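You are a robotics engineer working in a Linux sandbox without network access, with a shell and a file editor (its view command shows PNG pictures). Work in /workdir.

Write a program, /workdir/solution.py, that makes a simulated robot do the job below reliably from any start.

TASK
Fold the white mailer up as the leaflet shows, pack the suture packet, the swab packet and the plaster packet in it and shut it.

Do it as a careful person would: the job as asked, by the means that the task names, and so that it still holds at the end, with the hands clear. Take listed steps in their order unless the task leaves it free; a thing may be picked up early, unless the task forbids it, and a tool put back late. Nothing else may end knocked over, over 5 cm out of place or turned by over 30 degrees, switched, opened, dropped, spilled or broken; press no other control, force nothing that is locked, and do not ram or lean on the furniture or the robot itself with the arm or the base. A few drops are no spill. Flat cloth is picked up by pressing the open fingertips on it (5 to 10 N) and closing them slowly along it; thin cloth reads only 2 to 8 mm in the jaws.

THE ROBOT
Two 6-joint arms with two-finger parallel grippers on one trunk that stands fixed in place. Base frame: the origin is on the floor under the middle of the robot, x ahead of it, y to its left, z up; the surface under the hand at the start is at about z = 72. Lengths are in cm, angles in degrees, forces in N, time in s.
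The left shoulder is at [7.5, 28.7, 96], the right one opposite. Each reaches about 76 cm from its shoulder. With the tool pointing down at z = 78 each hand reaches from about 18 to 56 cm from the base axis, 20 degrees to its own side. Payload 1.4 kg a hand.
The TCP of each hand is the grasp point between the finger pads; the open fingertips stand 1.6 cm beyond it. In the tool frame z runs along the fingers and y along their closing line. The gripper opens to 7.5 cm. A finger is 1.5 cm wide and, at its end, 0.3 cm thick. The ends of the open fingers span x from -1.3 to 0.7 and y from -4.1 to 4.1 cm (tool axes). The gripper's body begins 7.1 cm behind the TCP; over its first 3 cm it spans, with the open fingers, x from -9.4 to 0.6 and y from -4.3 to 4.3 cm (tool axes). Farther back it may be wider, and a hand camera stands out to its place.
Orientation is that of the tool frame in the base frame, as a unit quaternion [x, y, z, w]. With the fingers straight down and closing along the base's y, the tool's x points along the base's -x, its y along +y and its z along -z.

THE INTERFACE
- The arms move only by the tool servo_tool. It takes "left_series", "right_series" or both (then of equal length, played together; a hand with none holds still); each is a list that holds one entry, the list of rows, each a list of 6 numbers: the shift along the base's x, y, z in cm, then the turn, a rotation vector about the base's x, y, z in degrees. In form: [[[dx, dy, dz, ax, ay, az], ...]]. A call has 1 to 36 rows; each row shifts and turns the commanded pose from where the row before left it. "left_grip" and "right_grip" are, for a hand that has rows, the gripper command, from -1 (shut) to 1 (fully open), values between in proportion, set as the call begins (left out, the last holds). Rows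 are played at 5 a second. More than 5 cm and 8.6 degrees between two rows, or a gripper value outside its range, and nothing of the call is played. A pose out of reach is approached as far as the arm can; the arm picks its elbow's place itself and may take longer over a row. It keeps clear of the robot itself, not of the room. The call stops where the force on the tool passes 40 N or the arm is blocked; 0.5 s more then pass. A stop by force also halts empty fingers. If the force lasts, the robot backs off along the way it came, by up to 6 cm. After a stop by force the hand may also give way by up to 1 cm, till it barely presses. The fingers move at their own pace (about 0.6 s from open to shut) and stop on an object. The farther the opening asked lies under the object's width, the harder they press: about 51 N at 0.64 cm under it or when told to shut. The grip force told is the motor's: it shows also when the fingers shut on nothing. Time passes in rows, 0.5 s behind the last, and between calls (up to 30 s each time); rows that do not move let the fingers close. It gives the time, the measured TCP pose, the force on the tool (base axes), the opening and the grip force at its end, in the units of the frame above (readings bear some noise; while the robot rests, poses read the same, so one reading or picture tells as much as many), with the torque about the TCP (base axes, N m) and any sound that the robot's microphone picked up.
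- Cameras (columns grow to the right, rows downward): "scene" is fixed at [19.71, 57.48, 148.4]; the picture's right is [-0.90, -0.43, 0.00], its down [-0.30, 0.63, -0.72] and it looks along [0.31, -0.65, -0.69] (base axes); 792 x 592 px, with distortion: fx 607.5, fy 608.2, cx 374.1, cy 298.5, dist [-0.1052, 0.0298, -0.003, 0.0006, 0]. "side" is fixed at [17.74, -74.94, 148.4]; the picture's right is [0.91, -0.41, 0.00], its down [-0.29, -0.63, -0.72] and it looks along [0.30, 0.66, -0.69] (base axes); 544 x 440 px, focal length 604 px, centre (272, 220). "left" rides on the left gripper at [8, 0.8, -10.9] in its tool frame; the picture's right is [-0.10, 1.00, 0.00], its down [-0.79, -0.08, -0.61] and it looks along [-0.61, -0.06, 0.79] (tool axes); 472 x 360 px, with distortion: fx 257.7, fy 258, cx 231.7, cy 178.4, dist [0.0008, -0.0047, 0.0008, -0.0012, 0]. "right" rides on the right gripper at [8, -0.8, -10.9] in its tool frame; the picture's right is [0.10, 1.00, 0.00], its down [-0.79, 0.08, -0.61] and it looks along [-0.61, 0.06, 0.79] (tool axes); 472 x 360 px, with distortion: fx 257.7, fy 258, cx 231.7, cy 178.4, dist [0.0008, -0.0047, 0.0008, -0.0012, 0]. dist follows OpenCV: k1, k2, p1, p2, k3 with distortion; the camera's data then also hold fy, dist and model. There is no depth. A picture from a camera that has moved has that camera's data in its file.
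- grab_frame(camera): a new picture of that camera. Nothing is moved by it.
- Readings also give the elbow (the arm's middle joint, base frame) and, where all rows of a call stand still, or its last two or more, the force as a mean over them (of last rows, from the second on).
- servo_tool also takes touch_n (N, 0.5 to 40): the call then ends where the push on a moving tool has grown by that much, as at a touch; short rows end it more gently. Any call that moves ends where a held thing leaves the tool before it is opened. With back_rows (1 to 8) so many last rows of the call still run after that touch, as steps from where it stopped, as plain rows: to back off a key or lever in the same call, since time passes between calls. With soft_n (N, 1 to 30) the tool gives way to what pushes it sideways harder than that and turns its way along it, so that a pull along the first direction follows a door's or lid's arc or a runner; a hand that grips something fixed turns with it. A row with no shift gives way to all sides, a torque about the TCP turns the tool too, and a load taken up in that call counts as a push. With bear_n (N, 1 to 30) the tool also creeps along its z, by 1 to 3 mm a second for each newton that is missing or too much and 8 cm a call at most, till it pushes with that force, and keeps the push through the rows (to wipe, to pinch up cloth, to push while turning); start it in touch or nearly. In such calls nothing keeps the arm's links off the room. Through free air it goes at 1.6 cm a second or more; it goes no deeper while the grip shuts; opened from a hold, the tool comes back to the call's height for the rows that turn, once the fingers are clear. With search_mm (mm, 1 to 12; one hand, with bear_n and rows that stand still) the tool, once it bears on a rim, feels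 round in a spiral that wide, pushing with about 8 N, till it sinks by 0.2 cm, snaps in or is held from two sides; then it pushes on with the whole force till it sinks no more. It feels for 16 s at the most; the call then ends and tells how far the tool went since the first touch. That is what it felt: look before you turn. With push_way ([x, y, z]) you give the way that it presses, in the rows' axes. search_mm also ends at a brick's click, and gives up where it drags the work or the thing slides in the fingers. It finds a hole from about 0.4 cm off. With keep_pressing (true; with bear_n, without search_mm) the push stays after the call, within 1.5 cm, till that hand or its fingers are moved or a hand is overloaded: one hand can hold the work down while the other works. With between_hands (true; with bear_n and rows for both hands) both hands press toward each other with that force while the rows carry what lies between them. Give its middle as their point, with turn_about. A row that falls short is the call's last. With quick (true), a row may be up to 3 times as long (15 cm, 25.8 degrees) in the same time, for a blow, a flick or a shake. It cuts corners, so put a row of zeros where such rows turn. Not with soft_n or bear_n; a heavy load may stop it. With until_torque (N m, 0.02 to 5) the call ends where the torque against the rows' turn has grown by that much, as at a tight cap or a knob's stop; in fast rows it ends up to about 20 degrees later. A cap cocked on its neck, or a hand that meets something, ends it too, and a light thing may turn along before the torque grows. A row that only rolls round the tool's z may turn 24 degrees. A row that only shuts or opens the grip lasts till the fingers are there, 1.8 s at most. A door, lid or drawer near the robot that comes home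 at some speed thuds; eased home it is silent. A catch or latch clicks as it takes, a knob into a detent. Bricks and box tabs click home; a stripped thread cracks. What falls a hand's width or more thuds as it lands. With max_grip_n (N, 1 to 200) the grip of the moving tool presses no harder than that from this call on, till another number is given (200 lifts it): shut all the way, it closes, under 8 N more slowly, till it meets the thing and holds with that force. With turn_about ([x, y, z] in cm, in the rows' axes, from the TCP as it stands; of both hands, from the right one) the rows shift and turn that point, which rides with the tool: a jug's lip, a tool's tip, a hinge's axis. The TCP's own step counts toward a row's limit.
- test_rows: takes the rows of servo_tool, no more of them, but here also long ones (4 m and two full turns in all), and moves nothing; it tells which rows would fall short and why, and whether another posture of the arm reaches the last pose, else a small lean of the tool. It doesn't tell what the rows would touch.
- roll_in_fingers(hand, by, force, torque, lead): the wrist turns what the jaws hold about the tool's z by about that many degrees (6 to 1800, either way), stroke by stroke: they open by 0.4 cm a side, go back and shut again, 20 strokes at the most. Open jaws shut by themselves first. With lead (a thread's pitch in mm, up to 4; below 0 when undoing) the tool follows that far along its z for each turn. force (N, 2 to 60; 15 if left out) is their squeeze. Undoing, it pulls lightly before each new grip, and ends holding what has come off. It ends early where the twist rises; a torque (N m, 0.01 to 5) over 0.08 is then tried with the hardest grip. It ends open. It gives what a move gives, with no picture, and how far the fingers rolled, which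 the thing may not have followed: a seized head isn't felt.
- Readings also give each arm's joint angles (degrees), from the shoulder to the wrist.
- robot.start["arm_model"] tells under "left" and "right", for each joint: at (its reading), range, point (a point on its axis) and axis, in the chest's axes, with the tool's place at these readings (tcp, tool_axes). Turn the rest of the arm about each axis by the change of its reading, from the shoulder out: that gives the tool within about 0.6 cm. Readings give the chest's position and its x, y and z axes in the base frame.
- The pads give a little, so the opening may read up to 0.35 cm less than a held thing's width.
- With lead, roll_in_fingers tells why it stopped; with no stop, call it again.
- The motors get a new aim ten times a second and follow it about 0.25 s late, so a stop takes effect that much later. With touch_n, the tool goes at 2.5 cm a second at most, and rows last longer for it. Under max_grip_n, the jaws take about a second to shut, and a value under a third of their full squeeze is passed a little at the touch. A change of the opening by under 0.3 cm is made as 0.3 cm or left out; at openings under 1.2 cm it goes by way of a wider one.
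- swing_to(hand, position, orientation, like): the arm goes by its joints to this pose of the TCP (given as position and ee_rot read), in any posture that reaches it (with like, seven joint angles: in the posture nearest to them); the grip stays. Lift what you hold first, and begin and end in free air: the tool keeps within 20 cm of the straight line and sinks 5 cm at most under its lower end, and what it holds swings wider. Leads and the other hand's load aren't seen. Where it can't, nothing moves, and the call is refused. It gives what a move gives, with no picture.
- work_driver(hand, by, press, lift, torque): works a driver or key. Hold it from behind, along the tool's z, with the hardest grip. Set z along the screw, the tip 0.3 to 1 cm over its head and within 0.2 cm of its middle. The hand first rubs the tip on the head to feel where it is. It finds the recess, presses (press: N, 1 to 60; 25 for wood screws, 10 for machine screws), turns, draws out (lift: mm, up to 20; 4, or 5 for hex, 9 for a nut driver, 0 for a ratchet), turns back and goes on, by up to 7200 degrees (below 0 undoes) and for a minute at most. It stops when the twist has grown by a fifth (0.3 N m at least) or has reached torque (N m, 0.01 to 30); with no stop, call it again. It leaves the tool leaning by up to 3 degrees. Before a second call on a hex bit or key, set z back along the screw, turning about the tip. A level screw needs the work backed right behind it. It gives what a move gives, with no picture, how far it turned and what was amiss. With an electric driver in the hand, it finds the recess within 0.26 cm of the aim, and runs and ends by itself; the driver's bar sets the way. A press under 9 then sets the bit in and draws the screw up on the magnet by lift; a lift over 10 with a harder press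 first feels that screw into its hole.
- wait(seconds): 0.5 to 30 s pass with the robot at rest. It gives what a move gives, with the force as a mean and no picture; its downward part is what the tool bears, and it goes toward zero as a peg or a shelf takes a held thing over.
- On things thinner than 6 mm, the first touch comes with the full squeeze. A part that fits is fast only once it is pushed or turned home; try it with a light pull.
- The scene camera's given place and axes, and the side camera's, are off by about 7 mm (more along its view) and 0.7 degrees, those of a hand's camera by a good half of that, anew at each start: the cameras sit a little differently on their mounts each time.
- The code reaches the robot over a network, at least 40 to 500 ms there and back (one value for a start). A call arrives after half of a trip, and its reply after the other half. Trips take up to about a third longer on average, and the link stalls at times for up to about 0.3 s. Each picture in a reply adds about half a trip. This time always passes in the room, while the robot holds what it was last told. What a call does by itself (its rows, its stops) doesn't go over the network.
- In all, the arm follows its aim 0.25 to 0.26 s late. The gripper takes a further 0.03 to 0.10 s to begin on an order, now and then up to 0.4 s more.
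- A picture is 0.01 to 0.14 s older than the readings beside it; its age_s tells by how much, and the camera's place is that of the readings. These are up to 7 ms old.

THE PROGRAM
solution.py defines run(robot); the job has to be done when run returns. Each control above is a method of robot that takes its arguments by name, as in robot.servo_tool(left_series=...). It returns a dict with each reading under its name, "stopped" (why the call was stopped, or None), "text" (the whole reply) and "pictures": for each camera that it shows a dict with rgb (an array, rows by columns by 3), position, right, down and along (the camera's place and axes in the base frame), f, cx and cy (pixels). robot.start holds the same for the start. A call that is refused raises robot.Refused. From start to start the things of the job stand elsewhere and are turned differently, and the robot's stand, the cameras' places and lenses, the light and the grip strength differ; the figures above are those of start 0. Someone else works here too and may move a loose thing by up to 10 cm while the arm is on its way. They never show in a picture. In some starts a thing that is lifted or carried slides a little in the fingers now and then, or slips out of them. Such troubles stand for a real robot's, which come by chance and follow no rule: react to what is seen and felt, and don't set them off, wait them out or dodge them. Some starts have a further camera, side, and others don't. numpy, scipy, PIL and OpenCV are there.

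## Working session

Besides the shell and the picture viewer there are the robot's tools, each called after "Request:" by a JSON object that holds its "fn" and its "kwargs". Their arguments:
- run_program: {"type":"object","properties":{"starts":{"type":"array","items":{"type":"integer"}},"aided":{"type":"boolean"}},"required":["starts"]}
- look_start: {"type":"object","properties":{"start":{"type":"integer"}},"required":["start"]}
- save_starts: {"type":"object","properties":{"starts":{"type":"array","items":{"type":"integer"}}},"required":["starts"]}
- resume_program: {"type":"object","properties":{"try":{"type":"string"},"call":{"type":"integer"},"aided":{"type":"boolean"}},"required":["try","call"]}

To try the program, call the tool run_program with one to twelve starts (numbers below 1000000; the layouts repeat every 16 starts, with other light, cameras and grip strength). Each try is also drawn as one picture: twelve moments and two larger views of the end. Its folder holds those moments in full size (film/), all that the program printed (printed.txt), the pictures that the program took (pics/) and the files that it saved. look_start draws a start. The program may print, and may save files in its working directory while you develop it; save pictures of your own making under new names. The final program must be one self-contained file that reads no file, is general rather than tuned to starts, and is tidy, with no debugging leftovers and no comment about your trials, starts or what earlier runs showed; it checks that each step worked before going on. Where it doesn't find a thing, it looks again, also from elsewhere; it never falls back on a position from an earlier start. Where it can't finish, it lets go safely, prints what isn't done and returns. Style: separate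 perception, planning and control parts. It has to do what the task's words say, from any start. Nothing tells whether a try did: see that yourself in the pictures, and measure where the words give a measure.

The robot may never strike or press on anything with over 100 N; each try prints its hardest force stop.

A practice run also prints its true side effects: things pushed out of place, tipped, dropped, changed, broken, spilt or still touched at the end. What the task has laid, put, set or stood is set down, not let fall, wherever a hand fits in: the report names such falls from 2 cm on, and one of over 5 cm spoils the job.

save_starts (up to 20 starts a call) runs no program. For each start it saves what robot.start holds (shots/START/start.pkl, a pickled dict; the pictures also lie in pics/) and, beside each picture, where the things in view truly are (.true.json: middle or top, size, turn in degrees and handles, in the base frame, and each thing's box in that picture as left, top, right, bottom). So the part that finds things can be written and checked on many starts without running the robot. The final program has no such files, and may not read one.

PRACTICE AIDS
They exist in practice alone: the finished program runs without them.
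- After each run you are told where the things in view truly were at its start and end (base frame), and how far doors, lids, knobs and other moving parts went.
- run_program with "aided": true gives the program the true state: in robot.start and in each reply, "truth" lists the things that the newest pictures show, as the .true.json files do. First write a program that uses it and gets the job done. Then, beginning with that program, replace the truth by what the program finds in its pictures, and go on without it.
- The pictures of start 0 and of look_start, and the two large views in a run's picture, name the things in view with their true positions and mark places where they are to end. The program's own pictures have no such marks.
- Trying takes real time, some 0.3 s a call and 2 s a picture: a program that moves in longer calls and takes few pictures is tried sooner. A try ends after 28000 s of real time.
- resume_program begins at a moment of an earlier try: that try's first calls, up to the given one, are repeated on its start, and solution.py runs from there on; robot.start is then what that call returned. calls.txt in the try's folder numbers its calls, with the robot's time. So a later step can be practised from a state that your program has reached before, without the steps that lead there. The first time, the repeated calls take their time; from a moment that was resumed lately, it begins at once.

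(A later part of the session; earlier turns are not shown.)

```bash
cd /workdir; ls; ls src runs | tail -40; wc -l src/*
```

```text
build.py
dev
pics
runs
shots
solution.py
src
start0
tmp
tools_mosaic.py
053_start43
053_start45
053_start46
053_start47
054_start48
054_start50
054_start52
054_start53
054_start54
054_start55
054_start56
054_start59
054_start60
054_start61
054_start62
054_start63
055_start64
055_start65
055_start66
055_start68
055_start70
055_start72
055_start73
055_start75
055_start76
055_start77
055_start78
055_start79

src:
00_head.py
10_model.py
20_arm.py
30_see.py
33_track.py
35_table.py
40_plan.py
50_ctl.py
60_moves.py
70_job.py
    77 src/00_head.py
   134 src/10_model.py
   160 src/20_arm.py
   263 src/30_see.py
   149 src/33_track.py
   126 src/35_table.py
   352 src/40_plan.py
   195 src/50_ctl.py
   443 src/60_moves.py
   370 src/70_job.py
  2269 total
```

```bash
cd /workdir; cat src/60_moves.py
```

```text
# ======================================================================================
# Control: the moves of the hands on the mailer and the packets
# ======================================================================================

SIDE_WALL_U = -1.5      # where the fingers work on a side wall, clear of the standing lid
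LID_V = -1.5            # ... and on the lid
ROLLING = 3.2           # the opening of fingers that roll a side wall over


class Moves:
    def __init__(self, robot):
        self.crew = Crew(robot)
        self.mailer, self.pins = None, {}

    def place(self, side):
        return Place(self.mailer, side)

    def pinch_fold(self, pinch, now):
        """Rolls up a flap that is folded by `now`, without pulling on the rest of the blank."""
        crew, side, root = self.crew, pinch.side, pinch.root(now)
        hand, dip = crew.hands[side], pinch.dip if now < 5 else -1

        def pressing(share, opening, force=24, pace=STEADY, dip=0):
            return hand.eased(pinch.waypoint(self.mailer, root, share, opening, force, pace, dip))

        first = pressing(0, OPEN, 0, SLOW, dip)
        crew.swing(raised(first, 8), openings={side: OPEN})
        crew.approach(raised(first, 1.5))
        crew.follow(first, replace(first, push=24 * DOWN))
        root[:2] = self.place(side).local(hand.point(first.at))[:2]
        crew.follow(pressing(0, OPEN - 0.6, pace=0.1, dip=dip), openings={side: 0},
                    max_grip_n=pinch.bite if now < 5 else 9, rest=3)
        if now < 20:
            crew.follow(pressing(0.5, hand.opening - 0.3), pressing(1, hand.opening - 0.8, 16))
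        else:
            for share in (0.17, 0.33, 0.5, 0.67, 0.83, 1, 1, 1, 1, 1):
                narrower = max(hand.opening - 0.9, 0)
                crew.follow(pressing(share, max(hand.opening - 0.5, 0), 24 - 8 * share), openings={side: narrower}, max_grip_n=12)
        for share, force in ((0.9, 5), (0.7, 2), (0.4, 0)):
            wider = min(hand.opening + 2, OPEN)
            crew.follow(pressing(share, wider, force, 2), openings={side: wider}, max_grip_n=200)
            root += 0.3 * pinch.inward
        crew.follow(raised(pressing(0.2, OPEN, 0), 1.5), raised(pressing(0.1, OPEN, 0, 2), 9), openings={side: OPEN})
        self.stand_by(side)

    def stand_by(self, *sides):
        mailer = facing_robot(self.mailer, 8)
        self.crew.swing(*(standby(Place(mailer, side)) for side in sides), openings=dict.fromkeys(sides, OPEN))

    def pin(self, side, point, turn, force=20, opening=0):
        """Holds the mailer down with the fingertips."""
        crew, at = self.crew, self.place(side)
        goal = at(point, turn, SLOW, at=lowest(turn))
        crew.swing(raised(goal, 12), openings={side: opening})
        crew.approach(replace(raised(goal, 1.5), pace=STEADY))
        crew.follow(goal, replace(goal, push=force * DOWN))
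        self.pins[side] = point, turn, goal.at, force

    def unpin(self, side):
        _, turn, corner, _ = self.pins.pop(side)
        at = self.place(side)
        goal = at(at.local(self.crew.hands[side].point(corner)), turn, SLOW, at=corner)
        self.crew.follow(goal, raised(goal, 1.5), replace(raised(goal, 12), pace=FAST))
        self.stand_by(side)

    @contextmanager
    def holding(self, side, let_go):
        """While one hand holds, the other works. After trouble, that one backs off before the first lets go."""
        try:
            yield
        except Trouble:
            self.back_off(-side)
            raise
        finally:
            let_go(side)

    def pinned(self, side, *how):
        self.pin(side, *how)
        return self.holding(side, self.unpin)

    def push_along(self, there, back, meanwhile=lambda: None):
        side = there[0].side
        self.crew.swing(there[0], openings={side: 0})
        self.crew.follow(*there, rest=4)
        meanwhile()
        self.crew.follow(*back)
        self.stand_by(side)

    def drag(self, side, shift):
        """Presses the fingertips on the middle of the flat blank and draws it along the table."""
        turn = posture(145)
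        self.pin(side, MIDDLE, rotation([0, 0, -side * self.mailer.yaw]) @ turn, 10, OPEN)
        first = Waypoint(side, self.crew.hands[side].point(lowest(turn)), self.crew.hands[side].pose()[1],
                         9 * DOWN + 3 * unit(shift), lowest(turn), 0.8)
        last = replace(first, point=first.point + shift)
        self.mailer = self.mailer.moved_to(*self.mailer.pose + 0.8 * shift)
        self.crew.follow(first, last, replace(last, push=3 * DOWN))
        self.unpin(side)

    def look_from(self, *poses):
        """The views of the hands' cameras from these poses."""
        views = []
        for goal in poses:
            self.crew.swing(goal, openings={goal.side: OPEN})
            views.append(self.crew.look(goal.side))
        return views

    def come_over_ears(self, side):
        at = self.place(side)
        self.crew.swing(at((-4, 19, 16), posture(180, 10, -30)), at((-2, 14, 11), EDGES_DOWN), openings={side: OPEN})

    def draw_front_wall(self, side):
        """Presses the edge of one finger on the front ear and draws the front wall upright by it.

        Gives a move that lays both fingers on the ears, or None if the finger has slipped off.
        """
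        crew, at, hand, folds = self.crew, self.place(side), self.crew.hands[side], self.mailer.folds
        first, *way = (on_front_ear(at, *now) for now in np.linspace((folds[FRONT], folds[part(side, "front ear")]), (84, 84), 4))
        crew.approach(replace(first, point=first.point + at.axes @ [-1, 0, 2.2], pace=STEADY), raised(first, 1),
                      openings={side: EAR_SPAN}, max_grip_n=200)
        crew.follow(replace(first, push=at.axes @ [1.5, 0, 0]), replace(first, push=at.axes @ [3, 0, -8]))
        higher = np.clip(hand.point(first.at)[2] - first.point[2], -0.5, 0.5)
        if (hand.point(first.at) - first.point) @ at.axes[:, 0] < -0.9:
            return None
        crew.follow(*(replace(raised(goal, higher), push=at.axes @ push) for goal, push in zip(way, ([3, 0, -11], [2, 0, -14], [0, 0, -14]))))
        off = hand.point(first.at) - raised(way[-1], higher).point

        def hold_ears(wall, opening):
            goal = raised(on_both_ears(at, wall, opening), higher)
            crew.follow(replace(goal, push=19 * DOWN), openings={side: opening}, max_grip_n=15)

        return hold_ears if off[2] > -0.7 and abs(off @ at.axes[:, 0]) < 1.4 else None

    def lift_off_ears(self, side):
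        at, hand = self.place(side), self.crew.hands[side]
        goal = at(at.local(hand.point(EDGE)), EDGES_DOWN, SLOW, at=EDGE)
        self.crew.follow(goal, replace(raised(goal, max(TABLE_Z + 9 - goal.point[2], 0)), pace=0.7))

    def let_go_of_ears(self, side):
        at = self.place(side)
        self.lift_off_ears(side)
        self.crew.follow(at((-2, 14, 11), EDGES_DOWN, 2))
        self.crew.swing(at((-4, 19, 16), posture(180, 10, -30)))
        self.stand_by(side)

    def lift_side_wall(self, side):
        """Takes the inner wall by its faces and lifts it, which raises the outer wall."""
        crew, at = self.crew, self.place(side)
        outer, top, inner = (part(side, name) for name in ("outer wall", "wall top", "inner wall"))
        now, bent = self.mailer.folds[outer], self.mailer.bend(side)

        def at_wall(rise, bend, lever, gap=0.0, opening=0.0, pace=STEADY):
            turn = posture(180, 28, max(rise + bend, 35) - 90)
            point = at.behind(inner, (SIDE_WALL_U, 16.3 + lever), gap, {outer: rise, top: 0, inner: bend})
            return at(np.maximum(point, [-np.inf, -np.inf, 0.7]), turn, pace, at=fingertip(turn, -1, opening))

        bend = max(bent, 35 - now)
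        first = at_wall(now, bent, 8.5, 1.5, 3.2)
        crew.swing(raised(first, 6), openings={side: 3.2})
        crew.approach(raised(first, 1.5))
        crew.follow(first, at_wall(now, bent, 5.2, 1.2, 3.2), at_wall(now, bend, 4.5, 0, 3.2), at_wall(now, bend, 2.5, 0, 3.2))
        crew.follow(at_wall(now + 12, bend, 2.5, opening=0.3), openings={side: 0}, max_grip_n=12, rest=3)
        if crew.hands[side].opening < 0.1:
            raise Trouble("the inner wall is not between the fingers")
        most = np.clip(105 - bent, 50, 72)
        crew.follow(*(at_wall(rise, min(np.interp(rise, (15, most), (bend, max(bent, 20))), 112 - rise), 2.5, opening=0.3)
                      for rise in steps(min(now + 20, most), most, 10)))
        crew.follow(at_wall(40, max(bent, 15), 3.5, 0.5, 4), openings={side: 4}, max_grip_n=200)
        crew.follow(at_wall(40, max(bent, 15), 9, 1.5, 4, 2))
        self.stand_by(side)

    def astride(self, side, v, z, force=0, pace=0.7):
        """Waypoint of fingers on both sides of a side wall."""
        return self.place(side)((SIDE_WALL_U, v, z), posture(180, 28), pace, force * DOWN)

    def on_outer_wall(self, side, v, z, lean, inward=0, down=0, pace=0.5, opening=ROLLING):
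        """Waypoint of the lower one of two leaning fingers; the upper one reaches over the wall's top."""
        turn = posture(180, 28, -lean)
        return self.place(side)((SIDE_WALL_U, v, z), turn, pace, (0, -inward, -down), fingertip(turn, -1, opening))

    def roll_side_wall(self, side):
        """Pushes the outer wall upright and begins to roll the inner wall over the ears."""
        crew, at, leaning = self.crew, self.place(side), posture(180, 28, -58)
        outer, inner = part(side, "outer wall"), part(side, "inner wall")

        def behind(name, v, rise, finger, opening):
            return at(at.behind(name, (SIDE_WALL_U, v), 0.1, {outer: rise}), leaning, at=fingertip(leaning, finger, opening))

        if self.mailer.bend(side) > 80:
            now = self.mailer.folds[outer]
            up = [behind(outer, 14.5, rise, -1, ROLLING) for rise in steps(now, max(now, 80), 15)]
            outside = replace(up[0], point=up[0].point + at.axes @ [0, 2.5, 0.5], pace=2)
            crew.swing(backed(outside, 5), openings={side: ROLLING})
            crew.approach(outside)
        else:
            up = [behind(inner, 18.5, rise, 1, ROLLING) for rise in (60, 75, 80)]
            outside = at((SIDE_WALL_U, 24.5, 3.3), leaning, 2)
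            crew.swing(raised(outside, 8), openings={side: 0})
            crew.approach(outside)
            crew.follow(at((SIDE_WALL_U, 18.5, 1.4), leaning), *(behind(inner, 18.5, rise, 1, 0) for rise in (28, 45)))
        crew.follow(*up, self.on_outer_wall(side, 9.4, 5.2, 58, 2), openings={side: ROLLING}, rest=2, max_grip_n=200)

    def press_ridge(self, side, home):
        """The upper finger presses right on the wall's narrow top, so that its crease gives and not only the inner wall's.

        The hand rights itself as it presses, which makes the inner wall help.
        """
        crew, on_ridge = self.crew, self.on_outer_wall(side, 9.6, 3.6, 58, 0, 12)
        crew.follow(self.on_outer_wall(side, 9.6, 4.5, 58, 0, 6), on_ridge)
        _, v, z = self.place(side).local(crew.hands[side].point(on_ridge.at))
        for lean, opening, lower, force in ((58, ROLLING, 0.4, 28), (50, 2.7, 0.1, 27), (42, 2.2, -0.1, 26)):
            with suppress(FellShort):
                crew.follow(self.on_outer_wall(side, v, z - lower, lean, 1.5, force, opening=opening), openings={side: opening})
            if crew.clicks >= home:
                break
        crew.follow(self.on_outer_wall(side, 9.5, 3.4, lean - 3, 0, 6, 2, opening))
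        crew.follow(self.on_outer_wall(side, 9.6, 3, 25, 0, 2, STEADY), openings={side: ROLLING})

    def stroke_side_wall(self, side, opening, home):
        """Squeezes the two layers of a side wall together and slides down them, which draws the tabs into their slots.

        So light a squeeze comes out differently each time, and is taken anew till the fingers can slide with it.
        """
        crew, hand = self.crew, self.crew.hands[side]
        crew.follow(self.astride(side, 8.7, 1.6), openings={side: 2})
        for _ in range(5):
            crew.follow(self.astride(side, 9, 1.6), openings={side: 1.5})
            crew.grip(side, opening)
            if crew.clicks >= home:
                return
            if 7 < hand.squeeze < 18:
                break
            opening -= 0.04 * (hand.squeeze <= 7)
        with suppress(FellShort):
            crew.follow(hand.eased(self.astride(side, 9, 1.3, min(2 * hand.squeeze, 30)), 11.3), rest=3)
        crew.follow(self.astride(side, 9, hand.point()[2] - TABLE_Z, 5))

    def seat_side_wall(self, side):
        """Works on a rolled side wall till its tabs click home. Tells whether both did."""
        crew, home = self.crew, self.crew.clicks + 2
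        for attempt in range(3):
            if attempt:
                crew.follow(self.astride(side, 8.4, 2.2), openings={side: ROLLING})
                crew.follow(self.on_outer_wall(side, 9.6, 3.4, 25, 1, pace=STEADY), self.on_outer_wall(side, 9.4, 5, 58, 2, pace=STEADY))
            self.press_ridge(side, home)
            crew.follow(self.astride(side, 8.2, 1.6))
            for opening in (0.79, 0.76):
                if crew.clicks < home:
                    self.stroke_side_wall(side, opening, home)
            if crew.clicks >= home:
                break
        for opening, v in ((3.5, 8.7), (5.5, 8.5), (OPEN, 8.5)):
            crew.follow(self.astride(side, v, 2.8), openings={side: opening})
        crew.follow(self.astride(side, 8.5, 7), self.astride(side, 9, 11), self.astride(side, 14, 14, pace=FAST))
        return crew.clicks >= home

    def slide(self, way, arrived):
        """Takes the standing front wall between the fingers and slides the mailer along by it."""
        crew, first, last = self.crew, way[0], way[-1]
        crew.swing(raised(first, 8), openings={first.side: 5})
        crew.approach(replace(backed(first, 4), pace=2), first)
        if not 0.1 < crew.grip(first.side, 0, 25) < 1:
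            raise Trouble("the front wall is not between the fingers")
        self.mailer = arrived
        crew.follow(*(raised(goal, 0.2) for goal in way), last)
        crew.grip(first.side, 5, rest=2)
        crew.follow(backed(last, 4), replace(raised(last, 8), pace=FAST))

    def check_hold(self, side, packet):
        if abs(self.crew.hands[side].opening - packet.width) > 0.8:
            raise Trouble(f"the {packet.name} is not in the fingers")

    def take_packet(self, packet, grasp):
        crew = self.crew
        crew.approach(replace(backed(grasp, 3), pace=2))
        crew.follow(grasp)
        crew.grip(grasp.side, 0, 10)
        self.check_hold(grasp.side, packet)
        crew.follow(raised(grasp, 4))
        self.check_hold(grasp.side, packet)

    def set_down(self, packet, goal):
        crew = self.crew
        crew.approach(replace(raised(goal, 4), pace=2))
        self.check_hold(goal.side, packet)
        crew.follow(goal)
        crew.grip(goal.side, OPEN, 10, rest=2)
        crew.follow(raised(goal, 3), replace(backed(goal, 9), pace=2))

    def rake(self, side, packet):
        """Draws a packet that is too far off toward the hand's shoulder."""
        x, y, _ = [packet.x, packet.y, 0] - self.crew.hands[side].arm.points[0]
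        at, turn = Place(Mailer(packet.x, packet.y, np.degrees(np.arctan2(y, x))), side), posture(180, 44)
        far = max(at.local(corner)[0] for corner in packet.corners())
        behind, near = at((far + 2, 0, 0.8), turn), at((far - 9, 0, 0.8), turn)
        self.crew.swing(backed(raised(behind, 4), 8), raised(behind, 4), openings={side: 3})
        self.crew.follow(behind, near, raised(near, 8))
        x, y, _ = at((-9, 0, 0), turn).point
        return replace(packet, x=x, y=y)

    def put_in(self, side, packet, pitch):
        """Lays the packet that a hand holds into the box, at its level."""
        crew, at, turn = self.crew, self.place(side), posture(90, max(pitch, -5), 17)
        above = at((-1, 0.5, 11), turn, 2, at=PADS)
        crew.swing(at((-3, 27, 11), turn, at=PADS))
        self.check_hold(side, packet)
        crew.approach(above)
        self.check_hold(side, packet)
        crew.follow(at((1.5 - 0.2 * packet.level, 0.5, 1.9 + packet.level), turn, at=PADS))
        crew.grip(side, packet.width + 0.8, 10, rest=2)
        crew.follow(replace(above, pace=STEADY))

    def look_inside(self, side):
        crew, at, turn = self.crew, self.place(side), posture(90, 13, 15)
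        crew.follow(at((-1.5, 0.5, 12), turn, 2, at=PADS), openings={side: 5.5}, max_grip_n=200)
        view = crew.look(side)
        crew.follow(at((-3, 16, 14), turn, FAST, at=PADS))
        return view

    def on_tuck_flap(self, side, fold, lid=None, gap=0.0, v=2, push=(0, 0, 0), pace=STEADY):
        """Waypoint of fingers that hold the tuck flap from above, if it and the lid were folded so."""
        at, folds = self.place(side), self.mailer.folds
        lid = folds[LID] if lid is None else lid
        point = at.behind(TUCK, (23.3 + gap, v), -CARD / 2, {TUCK: fold, LID: lid})
        return at(point, posture(90, 15, folds[BACK] + lid + fold - 90), pace, push)

    def hold_lid(self, side):
        """Comes to the tuck flap from the side, edge on, and grips it."""
        crew, now = self.crew, self.mailer.folds[TUCK]
        crew.swing(self.place(side)((0, 19, 22), posture(90, 15)), self.on_tuck_flap(side, now, gap=2, v=15), openings={side: 5})
        crew.approach(self.on_tuck_flap(side, now, gap=2, v=11.5))
        crew.follow(self.on_tuck_flap(side, now, gap=2, v=4, pace=1.5), self.on_tuck_flap(side, now))
        if crew.grip(side, 0, 40) < 0.1:
            raise Trouble("the tuck flap is not between the fingers")
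        crew.follow(self.on_tuck_flap(side, now, push=8 * DOWN))

    def let_go_of_lid(self, side, fold, lid=None):
        crew = self.crew
        crew.follow(self.on_tuck_flap(side, fold, lid))
        crew.grip(side, 4.5, rest=2)
        crew.follow(self.on_tuck_flap(side, fold, lid, 2.5, 3), self.on_tuck_flap(side, fold, lid, 2.5, 16, pace=2))
        crew.swing(self.place(side)((-2, 19, 21), posture(90, 15)))
        self.stand_by(side)

    def bend_tuck_flap(self, side):
        """With the tuck flap in the fingers: folds it, then eases the lid's stiff crease by leaning the lid forward."""
        now, lid = self.mailer.folds["tuck flap"], self.mailer.folds["lid"]
        self.crew.follow(*(self.on_tuck_flap(side, fold, np.interp(fold, (40, 120), (lid, -28)), push=np.interp(fold, (30, 60), (8, 2)) * DOWN)
                           for fold in [*steps(now, 120, 10), 90, 65]))
        self.crew.follow(*(self.on_tuck_flap(side, 58 - 0.6 * fold, max(fold, lid), push=(-onward, 0, -4))
                           for fold, onward in ((0, 0), (10, 3), (20, 3), (30, 2), (38, 1))))
        self.let_go_of_lid(side, 56, max(16, lid))

    def on_side_wall(self, side, point, opening, push=(0, 0, 0), pace=SLOW):
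        """Waypoint of the upper one of two leaning fingers."""
        turn = posture(180, 28, -50)
        return self.place(side)(point, turn, pace, push, fingertip(turn, 1, opening))

    def pin_side_wall(self, side):
        """Holds the box down with one fingertip on top of a side wall; the other one finds the wall's outer face."""
        crew, top = self.crew, np.array([1, 8.7, HEIGHT + CARD])
        crew.swing(self.on_side_wall(side, top + [0, 6, 5], 1.2), openings={side: 1.2})
        crew.approach(self.on_side_wall(side, top + [0, 1.2, 0.5], 1.2, pace=STEADY))
        crew.follow(self.on_side_wall(side, top, 1.2), self.on_side_wall(side, top, 1.2, (0, -1, -16)))

    def let_go_of_side_wall(self, side):
        """The wall is wedged between the fingers, so they open before they rise."""
        crew = self.crew
        top = self.place(side).local(crew.hands[side].point(self.on_side_wall(side, np.zeros(3), 1.2).at))
        for opening, force in ((2.2, 10), (3.2, 5), (4.2, 0)):
            crew.follow(self.on_side_wall(side, top, opening, force * DOWN, STEADY), openings={side: opening})
        crew.follow(*(self.on_side_wall(side, top + shift, 4.2, pace=pace)
                      for shift, pace in (([0, 0.6, 1.2], SLOW), ([0, 2.5, 3], STEADY), ([0, 7, 5], FAST))))
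        self.stand_by(side)

    def on_lid(self, side, lid, lean, opening, gap=0.0, force=3):
        """Waypoint of the rear finger on the lid, if that leant by `lid` from the upright."""
        at, turn = self.place(side), posture(90, 15, lean)
        point = at.behind("lid", (17.5, LID_V), gap, {"lid": lid + 90 - self.mailer.folds["back wall"]})
        return at(point, turn, 0.6, force * DOWN, fingertip(turn, -1, opening))

    def lower_lid(self, side, radius=9.55):
        """One finger keeps the tuck flap bent just enough to pass the front wall while the other brings the lid down."""
        crew, at, hand = self.crew, self.place(side), self.crew.hands[side]
        back = self.mailer.folds["back wall"] - 90
        now, bent = back + self.mailer.folds["lid"], self.mailer.folds["tuck flap"]
        hinge = at.behind("lid", (11.72, LID_V), -CARD / 2, {})

        def polar(which):
            u, _, z = at.local(hand.point(fingertip(hand.pose()[1], which, hand.opening) * [1, side, 1])) - hinge
            return np.hypot(u, z), np.degrees(np.arctan2(-u, z))

        turn, widest = posture(90, 15), 5.8
        over = [at(at.behind("tuck flap", (26.4, LID_V), 0, {"tuck flap": fold, "lid": now - back + 0.15 * (fold - bent)}),
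                   turn, 0.6, rotation([0, -30, 0]) @ [0, 0, -2], fingertip(turn, 1, widest)) for fold in steps(bent, 108, 12)]
        first = replace(over[0], push=np.zeros(3))
        crew.swing(replace(first, point=first.point + at.axes @ [0, 12, 2.5]), openings={side: widest})
        crew.approach(replace(raised(first, 2), pace=2))
        crew.follow(first, *over[1:])
        inward, onward = 2.3, 1.5
        for angles in ((52, 60, 68, 75, 81, 85, 85), (75, 70, 70, 81, 85, 85)):
            for angle in angles:
                turn, about_hinge = posture(90, 15, np.clip(angle - 66, 0, 14)), rotation([0, -angle, 0])
                opening = max(hand.opening - 0.4, 4.4)
                crew.follow(at(hinge + about_hinge @ [0, 0, radius], turn, 0.7, about_hinge @ [-onward, 0, -inward],
                               fingertip(turn, 1, opening)), openings={side: opening})
                distance, reached = polar(1)
                inward = np.clip(inward + 1.2 * (distance - radius) - 0.15, -1, 4.5)
                onward = np.clip(onward + 0.3 * (angle - reached), 0, 7)
            if polar(-1)[1] > 61:
                break
            radius, inward, onward = radius - 0.5, inward + 0.5, 1.5
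        else:
            raise Trouble("the lid does not come down")
        crew.follow(self.on_lid(side, 71, 14, 5.4, force=6), openings={side: 5.4})
        crew.follow(self.on_lid(side, 74, 3, 6, force=6), self.on_lid(side, 78, 0, 7, force=6), openings={side: 7})

    def come_onto_lid(self, side):
        goal = self.on_lid(side, self.mailer.folds[BACK] + self.mailer.folds[LID] - 90, 0, 7, force=0)
        self.crew.swing(raised(goal, 8), openings={side: 7})
        self.crew.follow(goal)

    def press_lid_home(self, side):
        shut = self.on_lid(side, 90, 0, 7)
        self.crew.follow(shut, replace(shut, push=12 * DOWN), rest=3)
        self.crew.follow(shut, self.on_lid(side, 90, 0, 7, 2, 0), replace(self.on_lid(side, 90, 0, 7, 10, 0), pace=2))
        self.stand_by(side)

    def back_off(self, *sides):
        """Lets go of whatever these hands hold or press, and takes them up and out of the way."""
        for side in sides:
            hand = self.crew.hands[side]
            hand.forget_plan()
            here = Waypoint(side, hand.point(), hand.pose()[1], np.zeros(3), TIP, STEADY)
            clear = backed(here, 4)
            clear = replace(raised(clear, max(TABLE_Z + 14 - clear.point[2], 0)), pace=2)
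            opening = min(hand.opening + 2.5, OPEN)
            for goal in (here, backed(here, 4), clear) if here.point[2] < TABLE_Z + 16 else ():
                with suppress(Trouble):
                    self.crew.follow(goal, openings={side: opening}, max_grip_n=200)
        for side in sorted(sides, key=lambda side: -side * self.crew.hands[side].point()[1]):
            with suppress(Trouble):
                self.stand_by(side)
```

```bash
cd /workdir; cat src/70_job.py; cat src/50_ctl.py
```

```text
# ======================================================================================
# The job
# ======================================================================================

SIDE_PIN = (0, 18, CARD), posture(90, 38), 22, OPEN     # on a side wall that still lies flat
FLOOR_PIN = (-1, 3.6, CARD), posture(90, 30, 8), 15
STEEP_PIN = (0, 4.2, CARD), posture(90, 13), 15         # clear of a side wall that is half raised
SQUARE = np.array([88, 87.3])       # front and back wall: farther in they bar a side wall's top, farther out their ears do


class Job(Moves):
    def __init__(self, robot):
        super().__init__(robot)
        self.station = None     # the pose (x, y, yaw) in which the mailer is worked on
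        self.bare = None        # the cells of the table's map on which a packet may be put
        self.packets = {packet.name: packet for packet in PACKETS}      # those outside the box
        self.put_aside = set()  # names of packets
        self.doubts = dict.fromkeys(SIDES, 3)       # goes that a side wall gets while its tabs aren't heard to click
        self.other_dips = cycle((0, -1, 1))         # so that a pinch that fails isn't repeated just so
        self.stirred = {}       # creases that were worked on since the last survey, and their likely folds

    def fold(self, name):
        return self.mailer.folds[name]

    def do(self):
        self.achieve("finding the blank", lambda: self.station is not None, self.get_bearings)
        for side in SIDES:
            self.work("creasing an inner wall", lambda: self.mailer.bend(side) > 15, self.crease_inner_wall, side, tries=5)
        self.work("raising the front wall", lambda: self.fold(FRONT) > 72, self.raise_front_wall)
        self.work("raising the back wall", lambda: self.fold(BACK) > 70, self.raise_back_wall, tries=5)
        self.station[0] = max(self.station[0], LEAST_X)
        for side in SIDES:
            self.work("folding the ears in", lambda: not self.open_ears(side), self.fold_ears, side)
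        for side in (RIGHT, LEFT):
            self.work("locking a side wall", lambda: self.is_seated(side), self.lock_side_wall, side, tries=6)
        for name in list(self.packets):
            self.work(f"packing the {name}", lambda: name not in self.packets, self.pack, name, tries=6)
        self.work("shutting the lid", self.is_shut, self.shut)

    def achieve(self, what, done, step, *arguments, tries=4):
        """Repeats a step till its result is seen."""
        for _ in range(tries):
            if done():
                return
            try:
                step(*arguments)
            except Trouble as trouble:
                print(f"{what}: {trouble}")
                self.recover()
        if not done():
            raise GiveUp(what)

    def work(self, what, done, step, *arguments, tries=4):
        """The same for a step that needs the mailer at the work place."""
        def in_place():
            self.achieve("laying the mailer straight", self.is_in_place, self.put_in_place, tries=24)
            step(*arguments)

        self.achieve(what, done, in_place, tries=tries)

    def recover(self):
        if self.station is not None:
            self.back_off(*SIDES)
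            try:
                self.survey(*SIDES)
            except Trouble as trouble:
                raise GiveUp("finding the mailer again") from trouble

    # ---- Looking

    def get_bearings(self):
        """Finds the blank, calibrates the arms and cameras on it, and chooses the work place."""
        crew = self.crew
        crew.swing(*map(parked, SIDES), openings=dict.fromkeys(SIDES, OPEN))
        blank = self.search_blank()
        views = [self.look_from(*calibration_looks(blank, side), parked(side)) for side in SIDES]
        self.mailer = calibrate_arms([crew.hands[side].arm for side in SIDES], views, blank)
        if self.mailer is None:
            raise Trouble("the hands' cameras disagree about the blank")
        for name in crew.fixed_cameras:
            view = crew.look(name)
            aim_roughly(view, self.mailer, 3.2)
            if fit_edges([view], self.mailer, (8, 5, 3, 3), camera=(1, 1)).support.sum() > 100:
                crew.fixed_poses[name] = view.position, view.axes
        views = self.look_over_table()
        self.bare = bare_table(views, self.mailer) | cells_under([packet.corners() for packet in self.known_packets()], 3)
        edge = max(table_edge(view, self.mailer) for view in views)
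        self.bare &= MAP_X > edge + 1
        self.station = np.array([np.clip(edge + HALF_DEPTH + 1, 36, 43), 0, 0])
        self.stand_by(*SIDES)
        self.survey(*SIDES)

    def search_blank(self):
        fits = [find_blank(self.crew.look(name)) for name in self.crew.fixed_cameras]
        if max(fit.support.sum() for fit in fits) < 120:
            fits += [find_blank(view) for side in SIDES for view in self.look_from(*table_looks(side))]
        best = max(fits, key=lambda fit: fit.support.sum())
        if best.support.sum() < 60:
            raise Trouble("the blank is not in sight")
        return best.mailer

    def look_over_table(self):
        """Notes where the packets are that can be seen from afar; gives the hands' views."""
        views = [view for side in SIDES for view in self.look_from(*table_looks(side))]
        fixed = [self.crew.look(name) for name in self.crew.fixed_poses]
        for name, packet in self.packets.items():
            found, _ = min((find_packet(view, packet) for view in views + fixed), key=lambda match: match[1])
            self.packets[name] = found or replace(packet, x=np.nan)
        return views

    def survey(self, *sides):
        """Measures the mailer's place and folds with the cameras of these hands, which stand by."""
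        views = [self.crew.look(side) for side in sides]
        fit = track_mailer(views, self.mailer, self.stirred)
        if fit.share < 0.62 and len(sides) > 1:
            views += self.look_from(*(second_look(facing_robot(self.mailer), side) for side in sides))
            self.stand_by(*sides)
            fit = track_mailer(views, self.mailer, self.stirred)
        if fit.share < 0.5:
            raise Trouble("the mailer is not seen clearly")
        self.mailer, self.stirred = fit.mailer, {}

    # ---- The packets

    def known_packets(self):
        return [packet for packet in self.packets.values() if not np.isnan(packet.x)]

    def reach_for(self, name):
        """Brings a hand over a packet, till its camera shows the packet where it was expected. Gives the grasp."""
        for _ in range(6):
            if np.isnan(self.packets[name].x):
                self.look_over_table()
            packet = self.packets[name]
            if np.isnan(packet.x):
                raise Trouble(f"the {name} is not in sight")
            side = LEFT if packet.y > 0 else RIGHT
            arm = self.crew.hands[side].arm
            grasp = packet_grasp(arm, side, packet)
            if grasp is None:
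                self.packets[name] = self.rake(side, packet)
                continue
            for height in (0, 9):
                found, misfit = find_packet(*self.look_from(raised(backed(grasp[0], 9), height)), packet)
                if found:
                    break
            self.packets[name] = found or replace(packet, x=np.nan)
            if found and np.hypot(found.x - packet.x, found.y - packet.y) < (1.5 if misfit < 0.3 else 0.7):
                if abs(wrapped(found.yaw - packet.yaw, 180)) < 12:
                    return moved_along(grasp[0], packet, found), grasp[1]
        raise Trouble(f"the {name} can't be reached")

    @contextmanager
    def carrying(self, name):
        """Holds a packet; if the way fails with the packet still in the fingers, it is put back."""
        grasp, pitch = self.reach_for(name)
        packet = self.packets[name]
        try:
            self.take_packet(packet, grasp)
            yield grasp, pitch
        except Trouble:
            if abs(self.crew.hands[grasp.side].opening - packet.width) < 0.8:
                self.crew.swing(raised(grasp, 9))
                self.set_down(packet, grasp)
            raise

    def move_aside(self, name, needed):
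        with self.carrying(name) as (grasp, pitch):
            side, packet = grasp.side, self.packets[name]
            others = [other for other in self.known_packets() if other.name != name]
            spot = packet_spot(self.crew.hands[side].arm, side, packet, pitch, needed, others, self.bare)
            self.set_down(packet, laid_down(side, spot, pitch))
            self.packets[name] = spot
            self.put_aside.add(name)
        self.crew.swing(parked(side))

    def pack(self, name):
        side, level = LEFT, CARD + PACKET_HEIGHT * (len(PACKETS) - len(self.packets))
        try:
            with self.carrying(name) as (grasp, pitch):
                side = grasp.side
                self.crew.follow(replace(raised(grasp, 9), pace=2))
                self.put_in(side, replace(self.packets[name], level=level), pitch)
        except Trouble as trouble:
            print(f"packing the {name}: {trouble}")
            self.recover()
        if shows_inside(self.look_inside(side), self.mailer, replace(self.packets[name], level=level)):
            del self.packets[name]
        self.stand_by(*SIDES)
        self.survey(*SIDES)

    # ---- The work place

    def is_in_place(self):
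        """The side walls are locked in a narrower range of places than the rest of the work needs."""
        x, y, yaw = self.mailer.pose - self.station
        slack = 1.7 if all(map(self.is_seated, SIDES)) else 1
        return self.fold(FRONT) > 55 and -1 < x < 1.6 * slack and abs(y) < 2.5 * slack and abs(wrapped(yaw)) < 5.5 * slack

    def put_in_place(self):
        """One step toward the work place: the way is cleared, the front wall raised, and the mailer slid by that."""
        needed = needed_room(self.mailer, self.station)
        in_the_way = [name for name in self.packets if self.is_in_the_way(name, needed)]
        for name in in_the_way:
            self.achieve(f"moving the {name} aside", lambda: not self.is_in_the_way(name, needed), self.move_aside, name, needed)
        if not in_the_way:
            arms = {side: hand.arm for side, hand in self.crew.hands.items()}
            if self.fold(FRONT) > 55:
                way, arrived = slide_by_front_wall(arms, self.mailer, self.station)
                self.make_room_for(way[0].side)
                self.slide(way, arrived)
            elif pinch := front_wall_pinch(arms, self.mailer):
                self.make_room_for(pinch.side)
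                self.stirred[FRONT] = 23 if self.fold(FRONT) < 15 else 80
                self.pinch_fold(replace(pinch, dip=pinch.dip + next(self.other_dips)), self.fold(FRONT))
            else:
                side = LEFT if self.mailer.y > 0 else RIGHT
                self.make_room_for(side)
                self.drag(side, shift_into_reach(arms, self.mailer, self.station))
        self.stand_by(*SIDES)
        self.survey(*SIDES)

    def make_room_for(self, side):
        self.crew.swing(parked(-side))

    def is_in_the_way(self, name, needed):
        packet = self.packets[name]
        return np.isnan(packet.x) or lies_in(packet, core(needed) if name in self.put_aside else needed)

    # ---- Folding

    def crease_inner_wall(self, side):
        """While the wall lies flat: bends it up a little, so that a finger gets under it later."""
        self.stirred[part(side, "inner wall")] = 22
        self.pinch_fold(Pinch(side, (0, 16.3), 180, 1, 6.2, pitch=(5, 10), most_inset=0.6, bite=12), self.mailer.bend(side))
        self.survey(side)

    def push(self, side, way, name, likely):
        self.stirred[name] = likely
        self.push_along(*way(self.place(side)))
        self.survey(side)

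    def raise_front_wall(self):
        with self.pinned(RIGHT, *SIDE_PIN):
            self.push(LEFT, front_wall_way, FRONT, 80)

    def raise_back_wall(self):
        with self.pinned(RIGHT, *SIDE_PIN):
            if self.fold(BACK) < 8:
                self.stirred[BACK] = 15
                self.pinch_fold(Pinch(LEFT, (HALF_DEPTH, 10.8), 90, 1, 6.0, tilt=42), self.fold(BACK))
                self.survey(LEFT)
            if self.fold(BACK) >= 8:
                self.push(LEFT, back_wall_way, BACK, 78)
        self.survey(*SIDES)

    def open_ears(self, side):
        return [name for name in ("front ear", "back ear") if self.fold(part(side, name)) < 66]

    def fold_ears(self, side):
        with self.pinned(-side, *(FLOOR_PIN if self.mailer.is_locked(-side) else SIDE_PIN)):
            for name in self.open_ears(side):
                self.push(side, front_ear_way if name == "front ear" else back_ear_way, part(side, name), 78)
        self.survey(*SIDES)

    def draw_walls_square(self, side):
        """Has a hand hold the front and back walls upright by its side's ears. Lifts it again if that fails."""
        ears, outer = [part(side, "front ear"), part(side, "back ear")], part(-side, "outer wall")
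        self.pin(-side, *STEEP_PIN)
        if not (hold_ears := self.draw_front_wall(side)):
            self.lift_off_ears(side)
        self.unpin(-side)
        if hold_ears:
            wall, opening = 84, EAR_SPAN
            self.push_along(*back_wall_upright_way(self.place(-side), min(self.fold(BACK) - 5, 55)),
                            meanwhile=partial(hold_ears, wall, opening))
            for _ in range(5):
                self.stirred.update({FRONT: 87, BACK: 87, outer: self.fold(outer), **dict.fromkeys(ears, 82)})
                self.survey(-side)
                short = SQUARE - [self.fold(FRONT), self.fold(BACK)]
                if np.abs(short).max() < 2.2:
                    return True
                if short.max() > 9 or opening < 4.5:
                    break
                short = np.clip(short, -4, 7)
                wall, opening = wall + short[0], opening - 0.107 * short.sum()
                hold_ears(wall, opening)
            self.lift_off_ears(side)
        self.stirred.update({FRONT: 74, BACK: 68, **dict.fromkeys(ears, 76)})
        self.survey(-side)
        return False

    @contextmanager
    def walls_square(self, side):
        self.come_over_ears(side)
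        with self.holding(side, self.let_go_of_ears):
            if not any(self.draw_walls_square(side) for _ in range(3)):
                raise Trouble("the walls don't come square")
            yield

    def raise_side_wall(self, side):
        with self.pinned(-side, *FLOOR_PIN):
            self.stirred.update({part(side, "outer wall"): 32, part(side, "inner wall"): self.fold(part(side, "inner wall"))})
            self.lift_side_wall(side)
        self.survey(*SIDES)

    def is_seated(self, side):
        return self.mailer.is_locked(side) and self.doubts[side] <= 0

    def lock_side_wall(self, side):
        outer, top, inner = (part(side, name) for name in ("outer wall", "wall top", "inner wall"))
        for other in SIDES:
            if self.fold(part(other, "outer wall")) < 20:
                self.work("folding the ears in", lambda: not self.open_ears(other), self.fold_ears, other)
        self.work("raising a side wall", lambda: self.fold(outer) > 18, self.raise_side_wall, side)
        with self.pinned(-side, *FLOOR_PIN) if self.mailer.is_locked(-side) else self.walls_square(-side):
            locked = {outer: 90, top: 90, inner: 90}
            self.stirred.update(locked)
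            self.roll_side_wall(side)
            self.mailer = self.mailer.with_folds({outer: 51, top: 42, inner: 66})   # unless it locks
            self.doubts[side] -= 1
            if self.seat_side_wall(side):
                self.mailer, self.stirred, self.doubts[side] = self.mailer.with_folds(locked), {}, 0
            self.stand_by(side)
        self.stirred.update({FRONT: 84, BACK: 84})
        self.survey(*SIDES)

    # ---- Shutting

    def is_shut(self):
        return self.fold(BACK) + self.fold(LID) > 176 and self.fold(TUCK) > 75

    def fold_wing(self, side):
        self.hold_lid(-side)
        self.stirred.update({LID: self.fold(LID), part(side, "lid wing"): 94})
        with self.holding(-side, lambda holder: self.let_go_of_lid(holder, self.fold(TUCK))):
            self.push_along(*wing_way(self.place(side)))
        self.survey(*SIDES)

    def fold_tuck_flap(self):
        self.pin_side_wall(RIGHT)
        with self.holding(RIGHT, self.let_go_of_side_wall):
            self.hold_lid(LEFT)
            self.stirred.update({LID: 15, TUCK: 54})
            self.bend_tuck_flap(LEFT)
        self.survey(*SIDES)

    def shut(self):
        for side in SIDES:
            self.work("folding a wing in", lambda: self.fold(part(side, "lid wing")) > 86, self.fold_wing, side)
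        self.work("folding the tuck flap", lambda: self.fold(TUCK) > 40, self.fold_tuck_flap)
        self.stirred.update({LID: 91, TUCK: 90})
        if self.fold(LID) < 55:
            self.pin_side_wall(RIGHT)
            with self.holding(RIGHT, self.let_go_of_side_wall):
                self.lower_lid(LEFT)
        else:
            self.come_onto_lid(LEFT)
        self.press_lid_home(LEFT)
        self.survey(*SIDES)


def run(robot):
    job = Job(robot)
    try:
        job.do()
        print("The mailer is folded, packed and shut.")
    except GiveUp as step:
        print(f"Not done: {step}, and what comes after it.")
    with suppress(Trouble):
        job.crew.swing(*map(parked, SIDES), openings=dict.fromkeys(SIDES, OPEN))
# ======================================================================================
# Control
# ======================================================================================

class Hand:
    """Turns waypoints into poses to command, feeding friction, sag and the wanted push forward."""

    def __init__(self, start, side):
        self.side, self.name = side, SIDE_NAME[side]
        self.arm = Arm(start, side)
        self.read(start)
        self.forget_plan()
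        self.command = self.read_pose

    def read(self, reply):
        self.joints = np.array(reply[f"{self.name}_joint angles"])[JOINTS]
        self.read_pose = (np.array(reply[f"{self.name}_position"]),
                          Rotation.from_quat(reply[f"{self.name}_ee_rot"]).as_matrix())
        self.opening = reply[f"{self.name}_opening"]
        self.squeeze = reply[f"{self.name}_grasp_force"]
        self.force = np.array(reply[f"{self.name}_wrist_force"])

    def forget_plan(self):
        """Starts afresh from the readings."""
        self.planned, self.moving, self.push, self.load = self.joints, np.zeros(6), np.zeros(3), np.zeros(6)

    def pose(self):
        return self.arm.true_pose(self.joints - FLEX * self.load, self.moving)

    def point(self, at=TIP):
        tcp, turn = self.pose()
        return tcp + turn @ at

    def eased(self, goal, most=10.5):
        """The waypoint with no more push than keeps the command so near. One farther off passes for a blocked arm."""
        q = self.joints_for(goal.point, goal.turn, goal.at, self.planned, self.arm.home)
        give = COMPLIANCE * self.arm.torques(q, goal.point, goal.push)
        distance = np.linalg.norm(self.arm.pose(q + give)[0] - self.arm.pose(q)[0])
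        return replace(goal, push=goal.push * most / max(distance, most))

    def command_for(self, q, at=TIP, push=np.zeros(3)):
        self.moving = np.clip(self.moving + 4 * (q - self.planned) / FRICTION_LAG, -1, 1)
        self.planned, self.push = q, push
        tcp, tool = self.arm.pose(q)
        self.load = self.arm.torques(q, tcp + tool @ at, push)
        aim = q + (FRICTION_LAG + BACKLASH) * self.moving - SAG * self.arm.weight_torques(q) + COMPLIANCE * self.load
        return self.arm.pose(np.clip(aim, self.arm.limits[0] + 0.5, self.arm.limits[1] - 0.5))

    def joints_for(self, point, turn, at, *seeds):
        for near in seeds or [self.planned]:
            q = self.arm.readings_for(point, turn, near, at)
            if q is not None:
                return q
        self.forget_plan()
        raise Trouble(f"the {self.name} hand can't reach {np.round(point)}")

    def commands_through(self, waypoints):
        commands = []
        for goal in waypoints:
            tcp, turn = self.arm.true_pose(self.planned, 0)
            point, push = tcp + turn @ goal.at, self.push
            twist = rotvec_of(goal.turn @ turn.T)
            count = int(max(np.linalg.norm(goal.point - point) / goal.pace,
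                            np.linalg.norm(twist) / min(7.5, 4 * goal.pace),
                            np.linalg.norm(goal.push - push) / 6)) + 1
            for share in np.arange(1, count + 1) / count:
                q = self.joints_for(point + share * (goal.point - point), rotation(twist * share) @ turn, goal.at)
                commands.append(self.command_for(q, goal.at, push + share * (goal.push - push)))
        return commands

    def commands_by_joints(self, goal):
        """The way to a waypoint along a straight line in the joints' angles."""
        first, last = self.planned, self.joints_for(goal.point, goal.turn, goal.at, self.planned, self.arm.home)
        count = int((np.abs(last - first) / [4, 4, 5, 6, 6, 8]).max()) + 1
        way = [self.arm.clear_of_trunk(first + share * (last - first)) for share in np.arange(1, count) / count]
        return [self.command_for(q) for q in [*way, last]]

    def step_to(self, command):
        step = np.r_[command[0] - self.command[0], rotvec_of(command[1] @ self.command[1].T)]
        self.command = command
        return step

    def take_back(self, steps_not_played):
        for step in steps_not_played[::-1]:
            self.command = self.command[0] - step[:3], rotation(-step[3:]) @ self.command[1]
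        self.forget_plan()

    def trim(self, gain=0.6):
        """In free air: makes up for the distance between the planned pose and the one read."""
        wanted, wanted_turn = self.arm.pose(self.planned + BACKLASH * self.moving)
        position, turn = self.arm.pose(self.joints)
        self.command = (self.command[0] + gain * (position - wanted),
                        rotation(gain * rotvec_of(turn @ wanted_turn.T)) @ self.command[1])


class Crew:
    """The two hands and the cameras."""

    def __init__(self, robot):
        self.robot = robot
        self.hands = {side: Hand(robot.start, side) for side in (LEFT, RIGHT)}
        self.fixed_cameras = [name for name in ("scene", "side") if name in robot.start["pictures"]]
        self.fixed_poses = {}       # of these cameras, as measured
        self.clicks = 0

    def send(self, hands, rows, **options):
        """Plays one call. Tells the row in which it ended because something slipped from the fingers, if it did."""
        series = {f"{hand.name}_series": [rows[:, index].tolist()] for index, hand in enumerate(hands)}
        try:
            reply = self.robot.servo_tool(**series, **options)
        except self.robot.Refused as refusal:
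            for index, hand in enumerate(hands):
                hand.take_back(rows[:, index])
            raise Trouble(str(refusal)) from refusal
        self.take(reply)
        if stop := reply["stopped"]:
            resting = {side: [hand.command] for side, hand in self.hands.items() if hand not in hands and hand.name not in stop}
            for hand in self.hands.values():    # a stop takes both hands' commands back to where they are
                hand.command = hand.read_pose
            if resting and len(rows) > 1:
                self.play(resting, rest=0)
            if slipped := re.search(r"row (\d+).*left the tool", stop):
                return int(slipped[1])
            for side in self.hands.keys() - resting.keys():
                self.hands[side].forget_plan()
            raise FellShort(stop)
        if short := next((text for key, text in reply.items() if "out of reach" in key), None):
            last = max(map(int, re.findall(r"row (\d+)", str(short))), default=len(rows))
            for index, hand in enumerate(hands):
                hand.take_back(rows[last:, index])
            raise FellShort(f"a hand fell short in {short}")
        return None

    def take(self, reply):
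        for hand in self.hands.values():
            hand.read(reply)
        self.clicks += str(reply.get("heard")).count("click")

    def play(self, commands, openings=None, rest=1, **options):
        """Plays commands ({side: poses}) together, with the grippers set to `openings` ({side: cm})."""
        openings = openings or {}
        hands = [self.hands[side] for side in {*commands, *openings}]
        own = [commands.get(hand.side) or [hand.command] for hand in hands]
        queue = [[poses[min(index, len(poses) - 1)] for poses in own] for index in range(max(map(len, own)) + rest)]
        for side, opening in openings.items():
            options[f"{SIDE_NAME[side]}_grip"] = float(np.clip(2 * opening / OPEN - 1, -1, 1))
        while queue:
            rows, taken = [], []
            while queue and len(rows) < 30:
                step = np.array([hand.step_to(pose) for hand, pose in zip(hands, queue[0])])
                parts = int((np.linalg.norm(step.reshape(-1, 2, 3), axis=2) / [4.9, 8.5]).max()) + 1
                rows += [step / parts] * parts
                taken += [None] * (parts - 1) + [queue.pop(0)]
            if slipped_in := self.send(hands, np.array(rows), **options):
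                queue[:0] = filter(None, taken[slipped_in - 1:])

    def follow(self, *waypoints, openings=None, **options):
        """Leads each hand through its own waypoints, both at once."""
        sides = {goal.side for goal in waypoints}
        self.play({side: self.hands[side].commands_through([goal for goal in waypoints if goal.side == side])
                   for side in sides}, openings, **options)

    def approach(self, *waypoints, **options):
        """Follows waypoints through free air and trims what is left over at the last."""
        self.follow(*waypoints, **options)
        for side in {goal.side for goal in waypoints}:
            self.hands[side].trim()

    def swing(self, *waypoints, openings=None):
        """Takes each hand through its waypoints by the joints, in free air."""
        commands = {}
        for goal in waypoints:
            commands.setdefault(goal.side, []).extend(self.hands[goal.side].commands_by_joints(goal))
        self.play(commands, openings, rest=2)
        for side in commands:
            self.hands[side].trim(0.4)

    def grip(self, side, opening, force=200, rest=4):
        self.play({}, {side: opening}, rest=rest, max_grip_n=force)
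        return self.hands[side].opening

    def look(self, camera):
        """A view from a fixed camera (by name) or from a hand's (by side)."""
        name = SIDE_NAME.get(camera, camera)
        view = View(self.robot.grab_frame(camera=name)["pictures"][name])
        if camera in self.hands:
            hand = self.hands[camera]
            view.read_pose, view.joints, view.moving = hand.read_pose, hand.joints, hand.moving
            view.hide(hand_shapes(hand.opening) @ hand.read_pose[1].T + hand.read_pose[0])
            view.position, view.axes = hand.arm.true_camera(view)
        elif camera in self.fixed_poses:
            view.position, view.axes = self.fixed_poses[camera]
        return view
```

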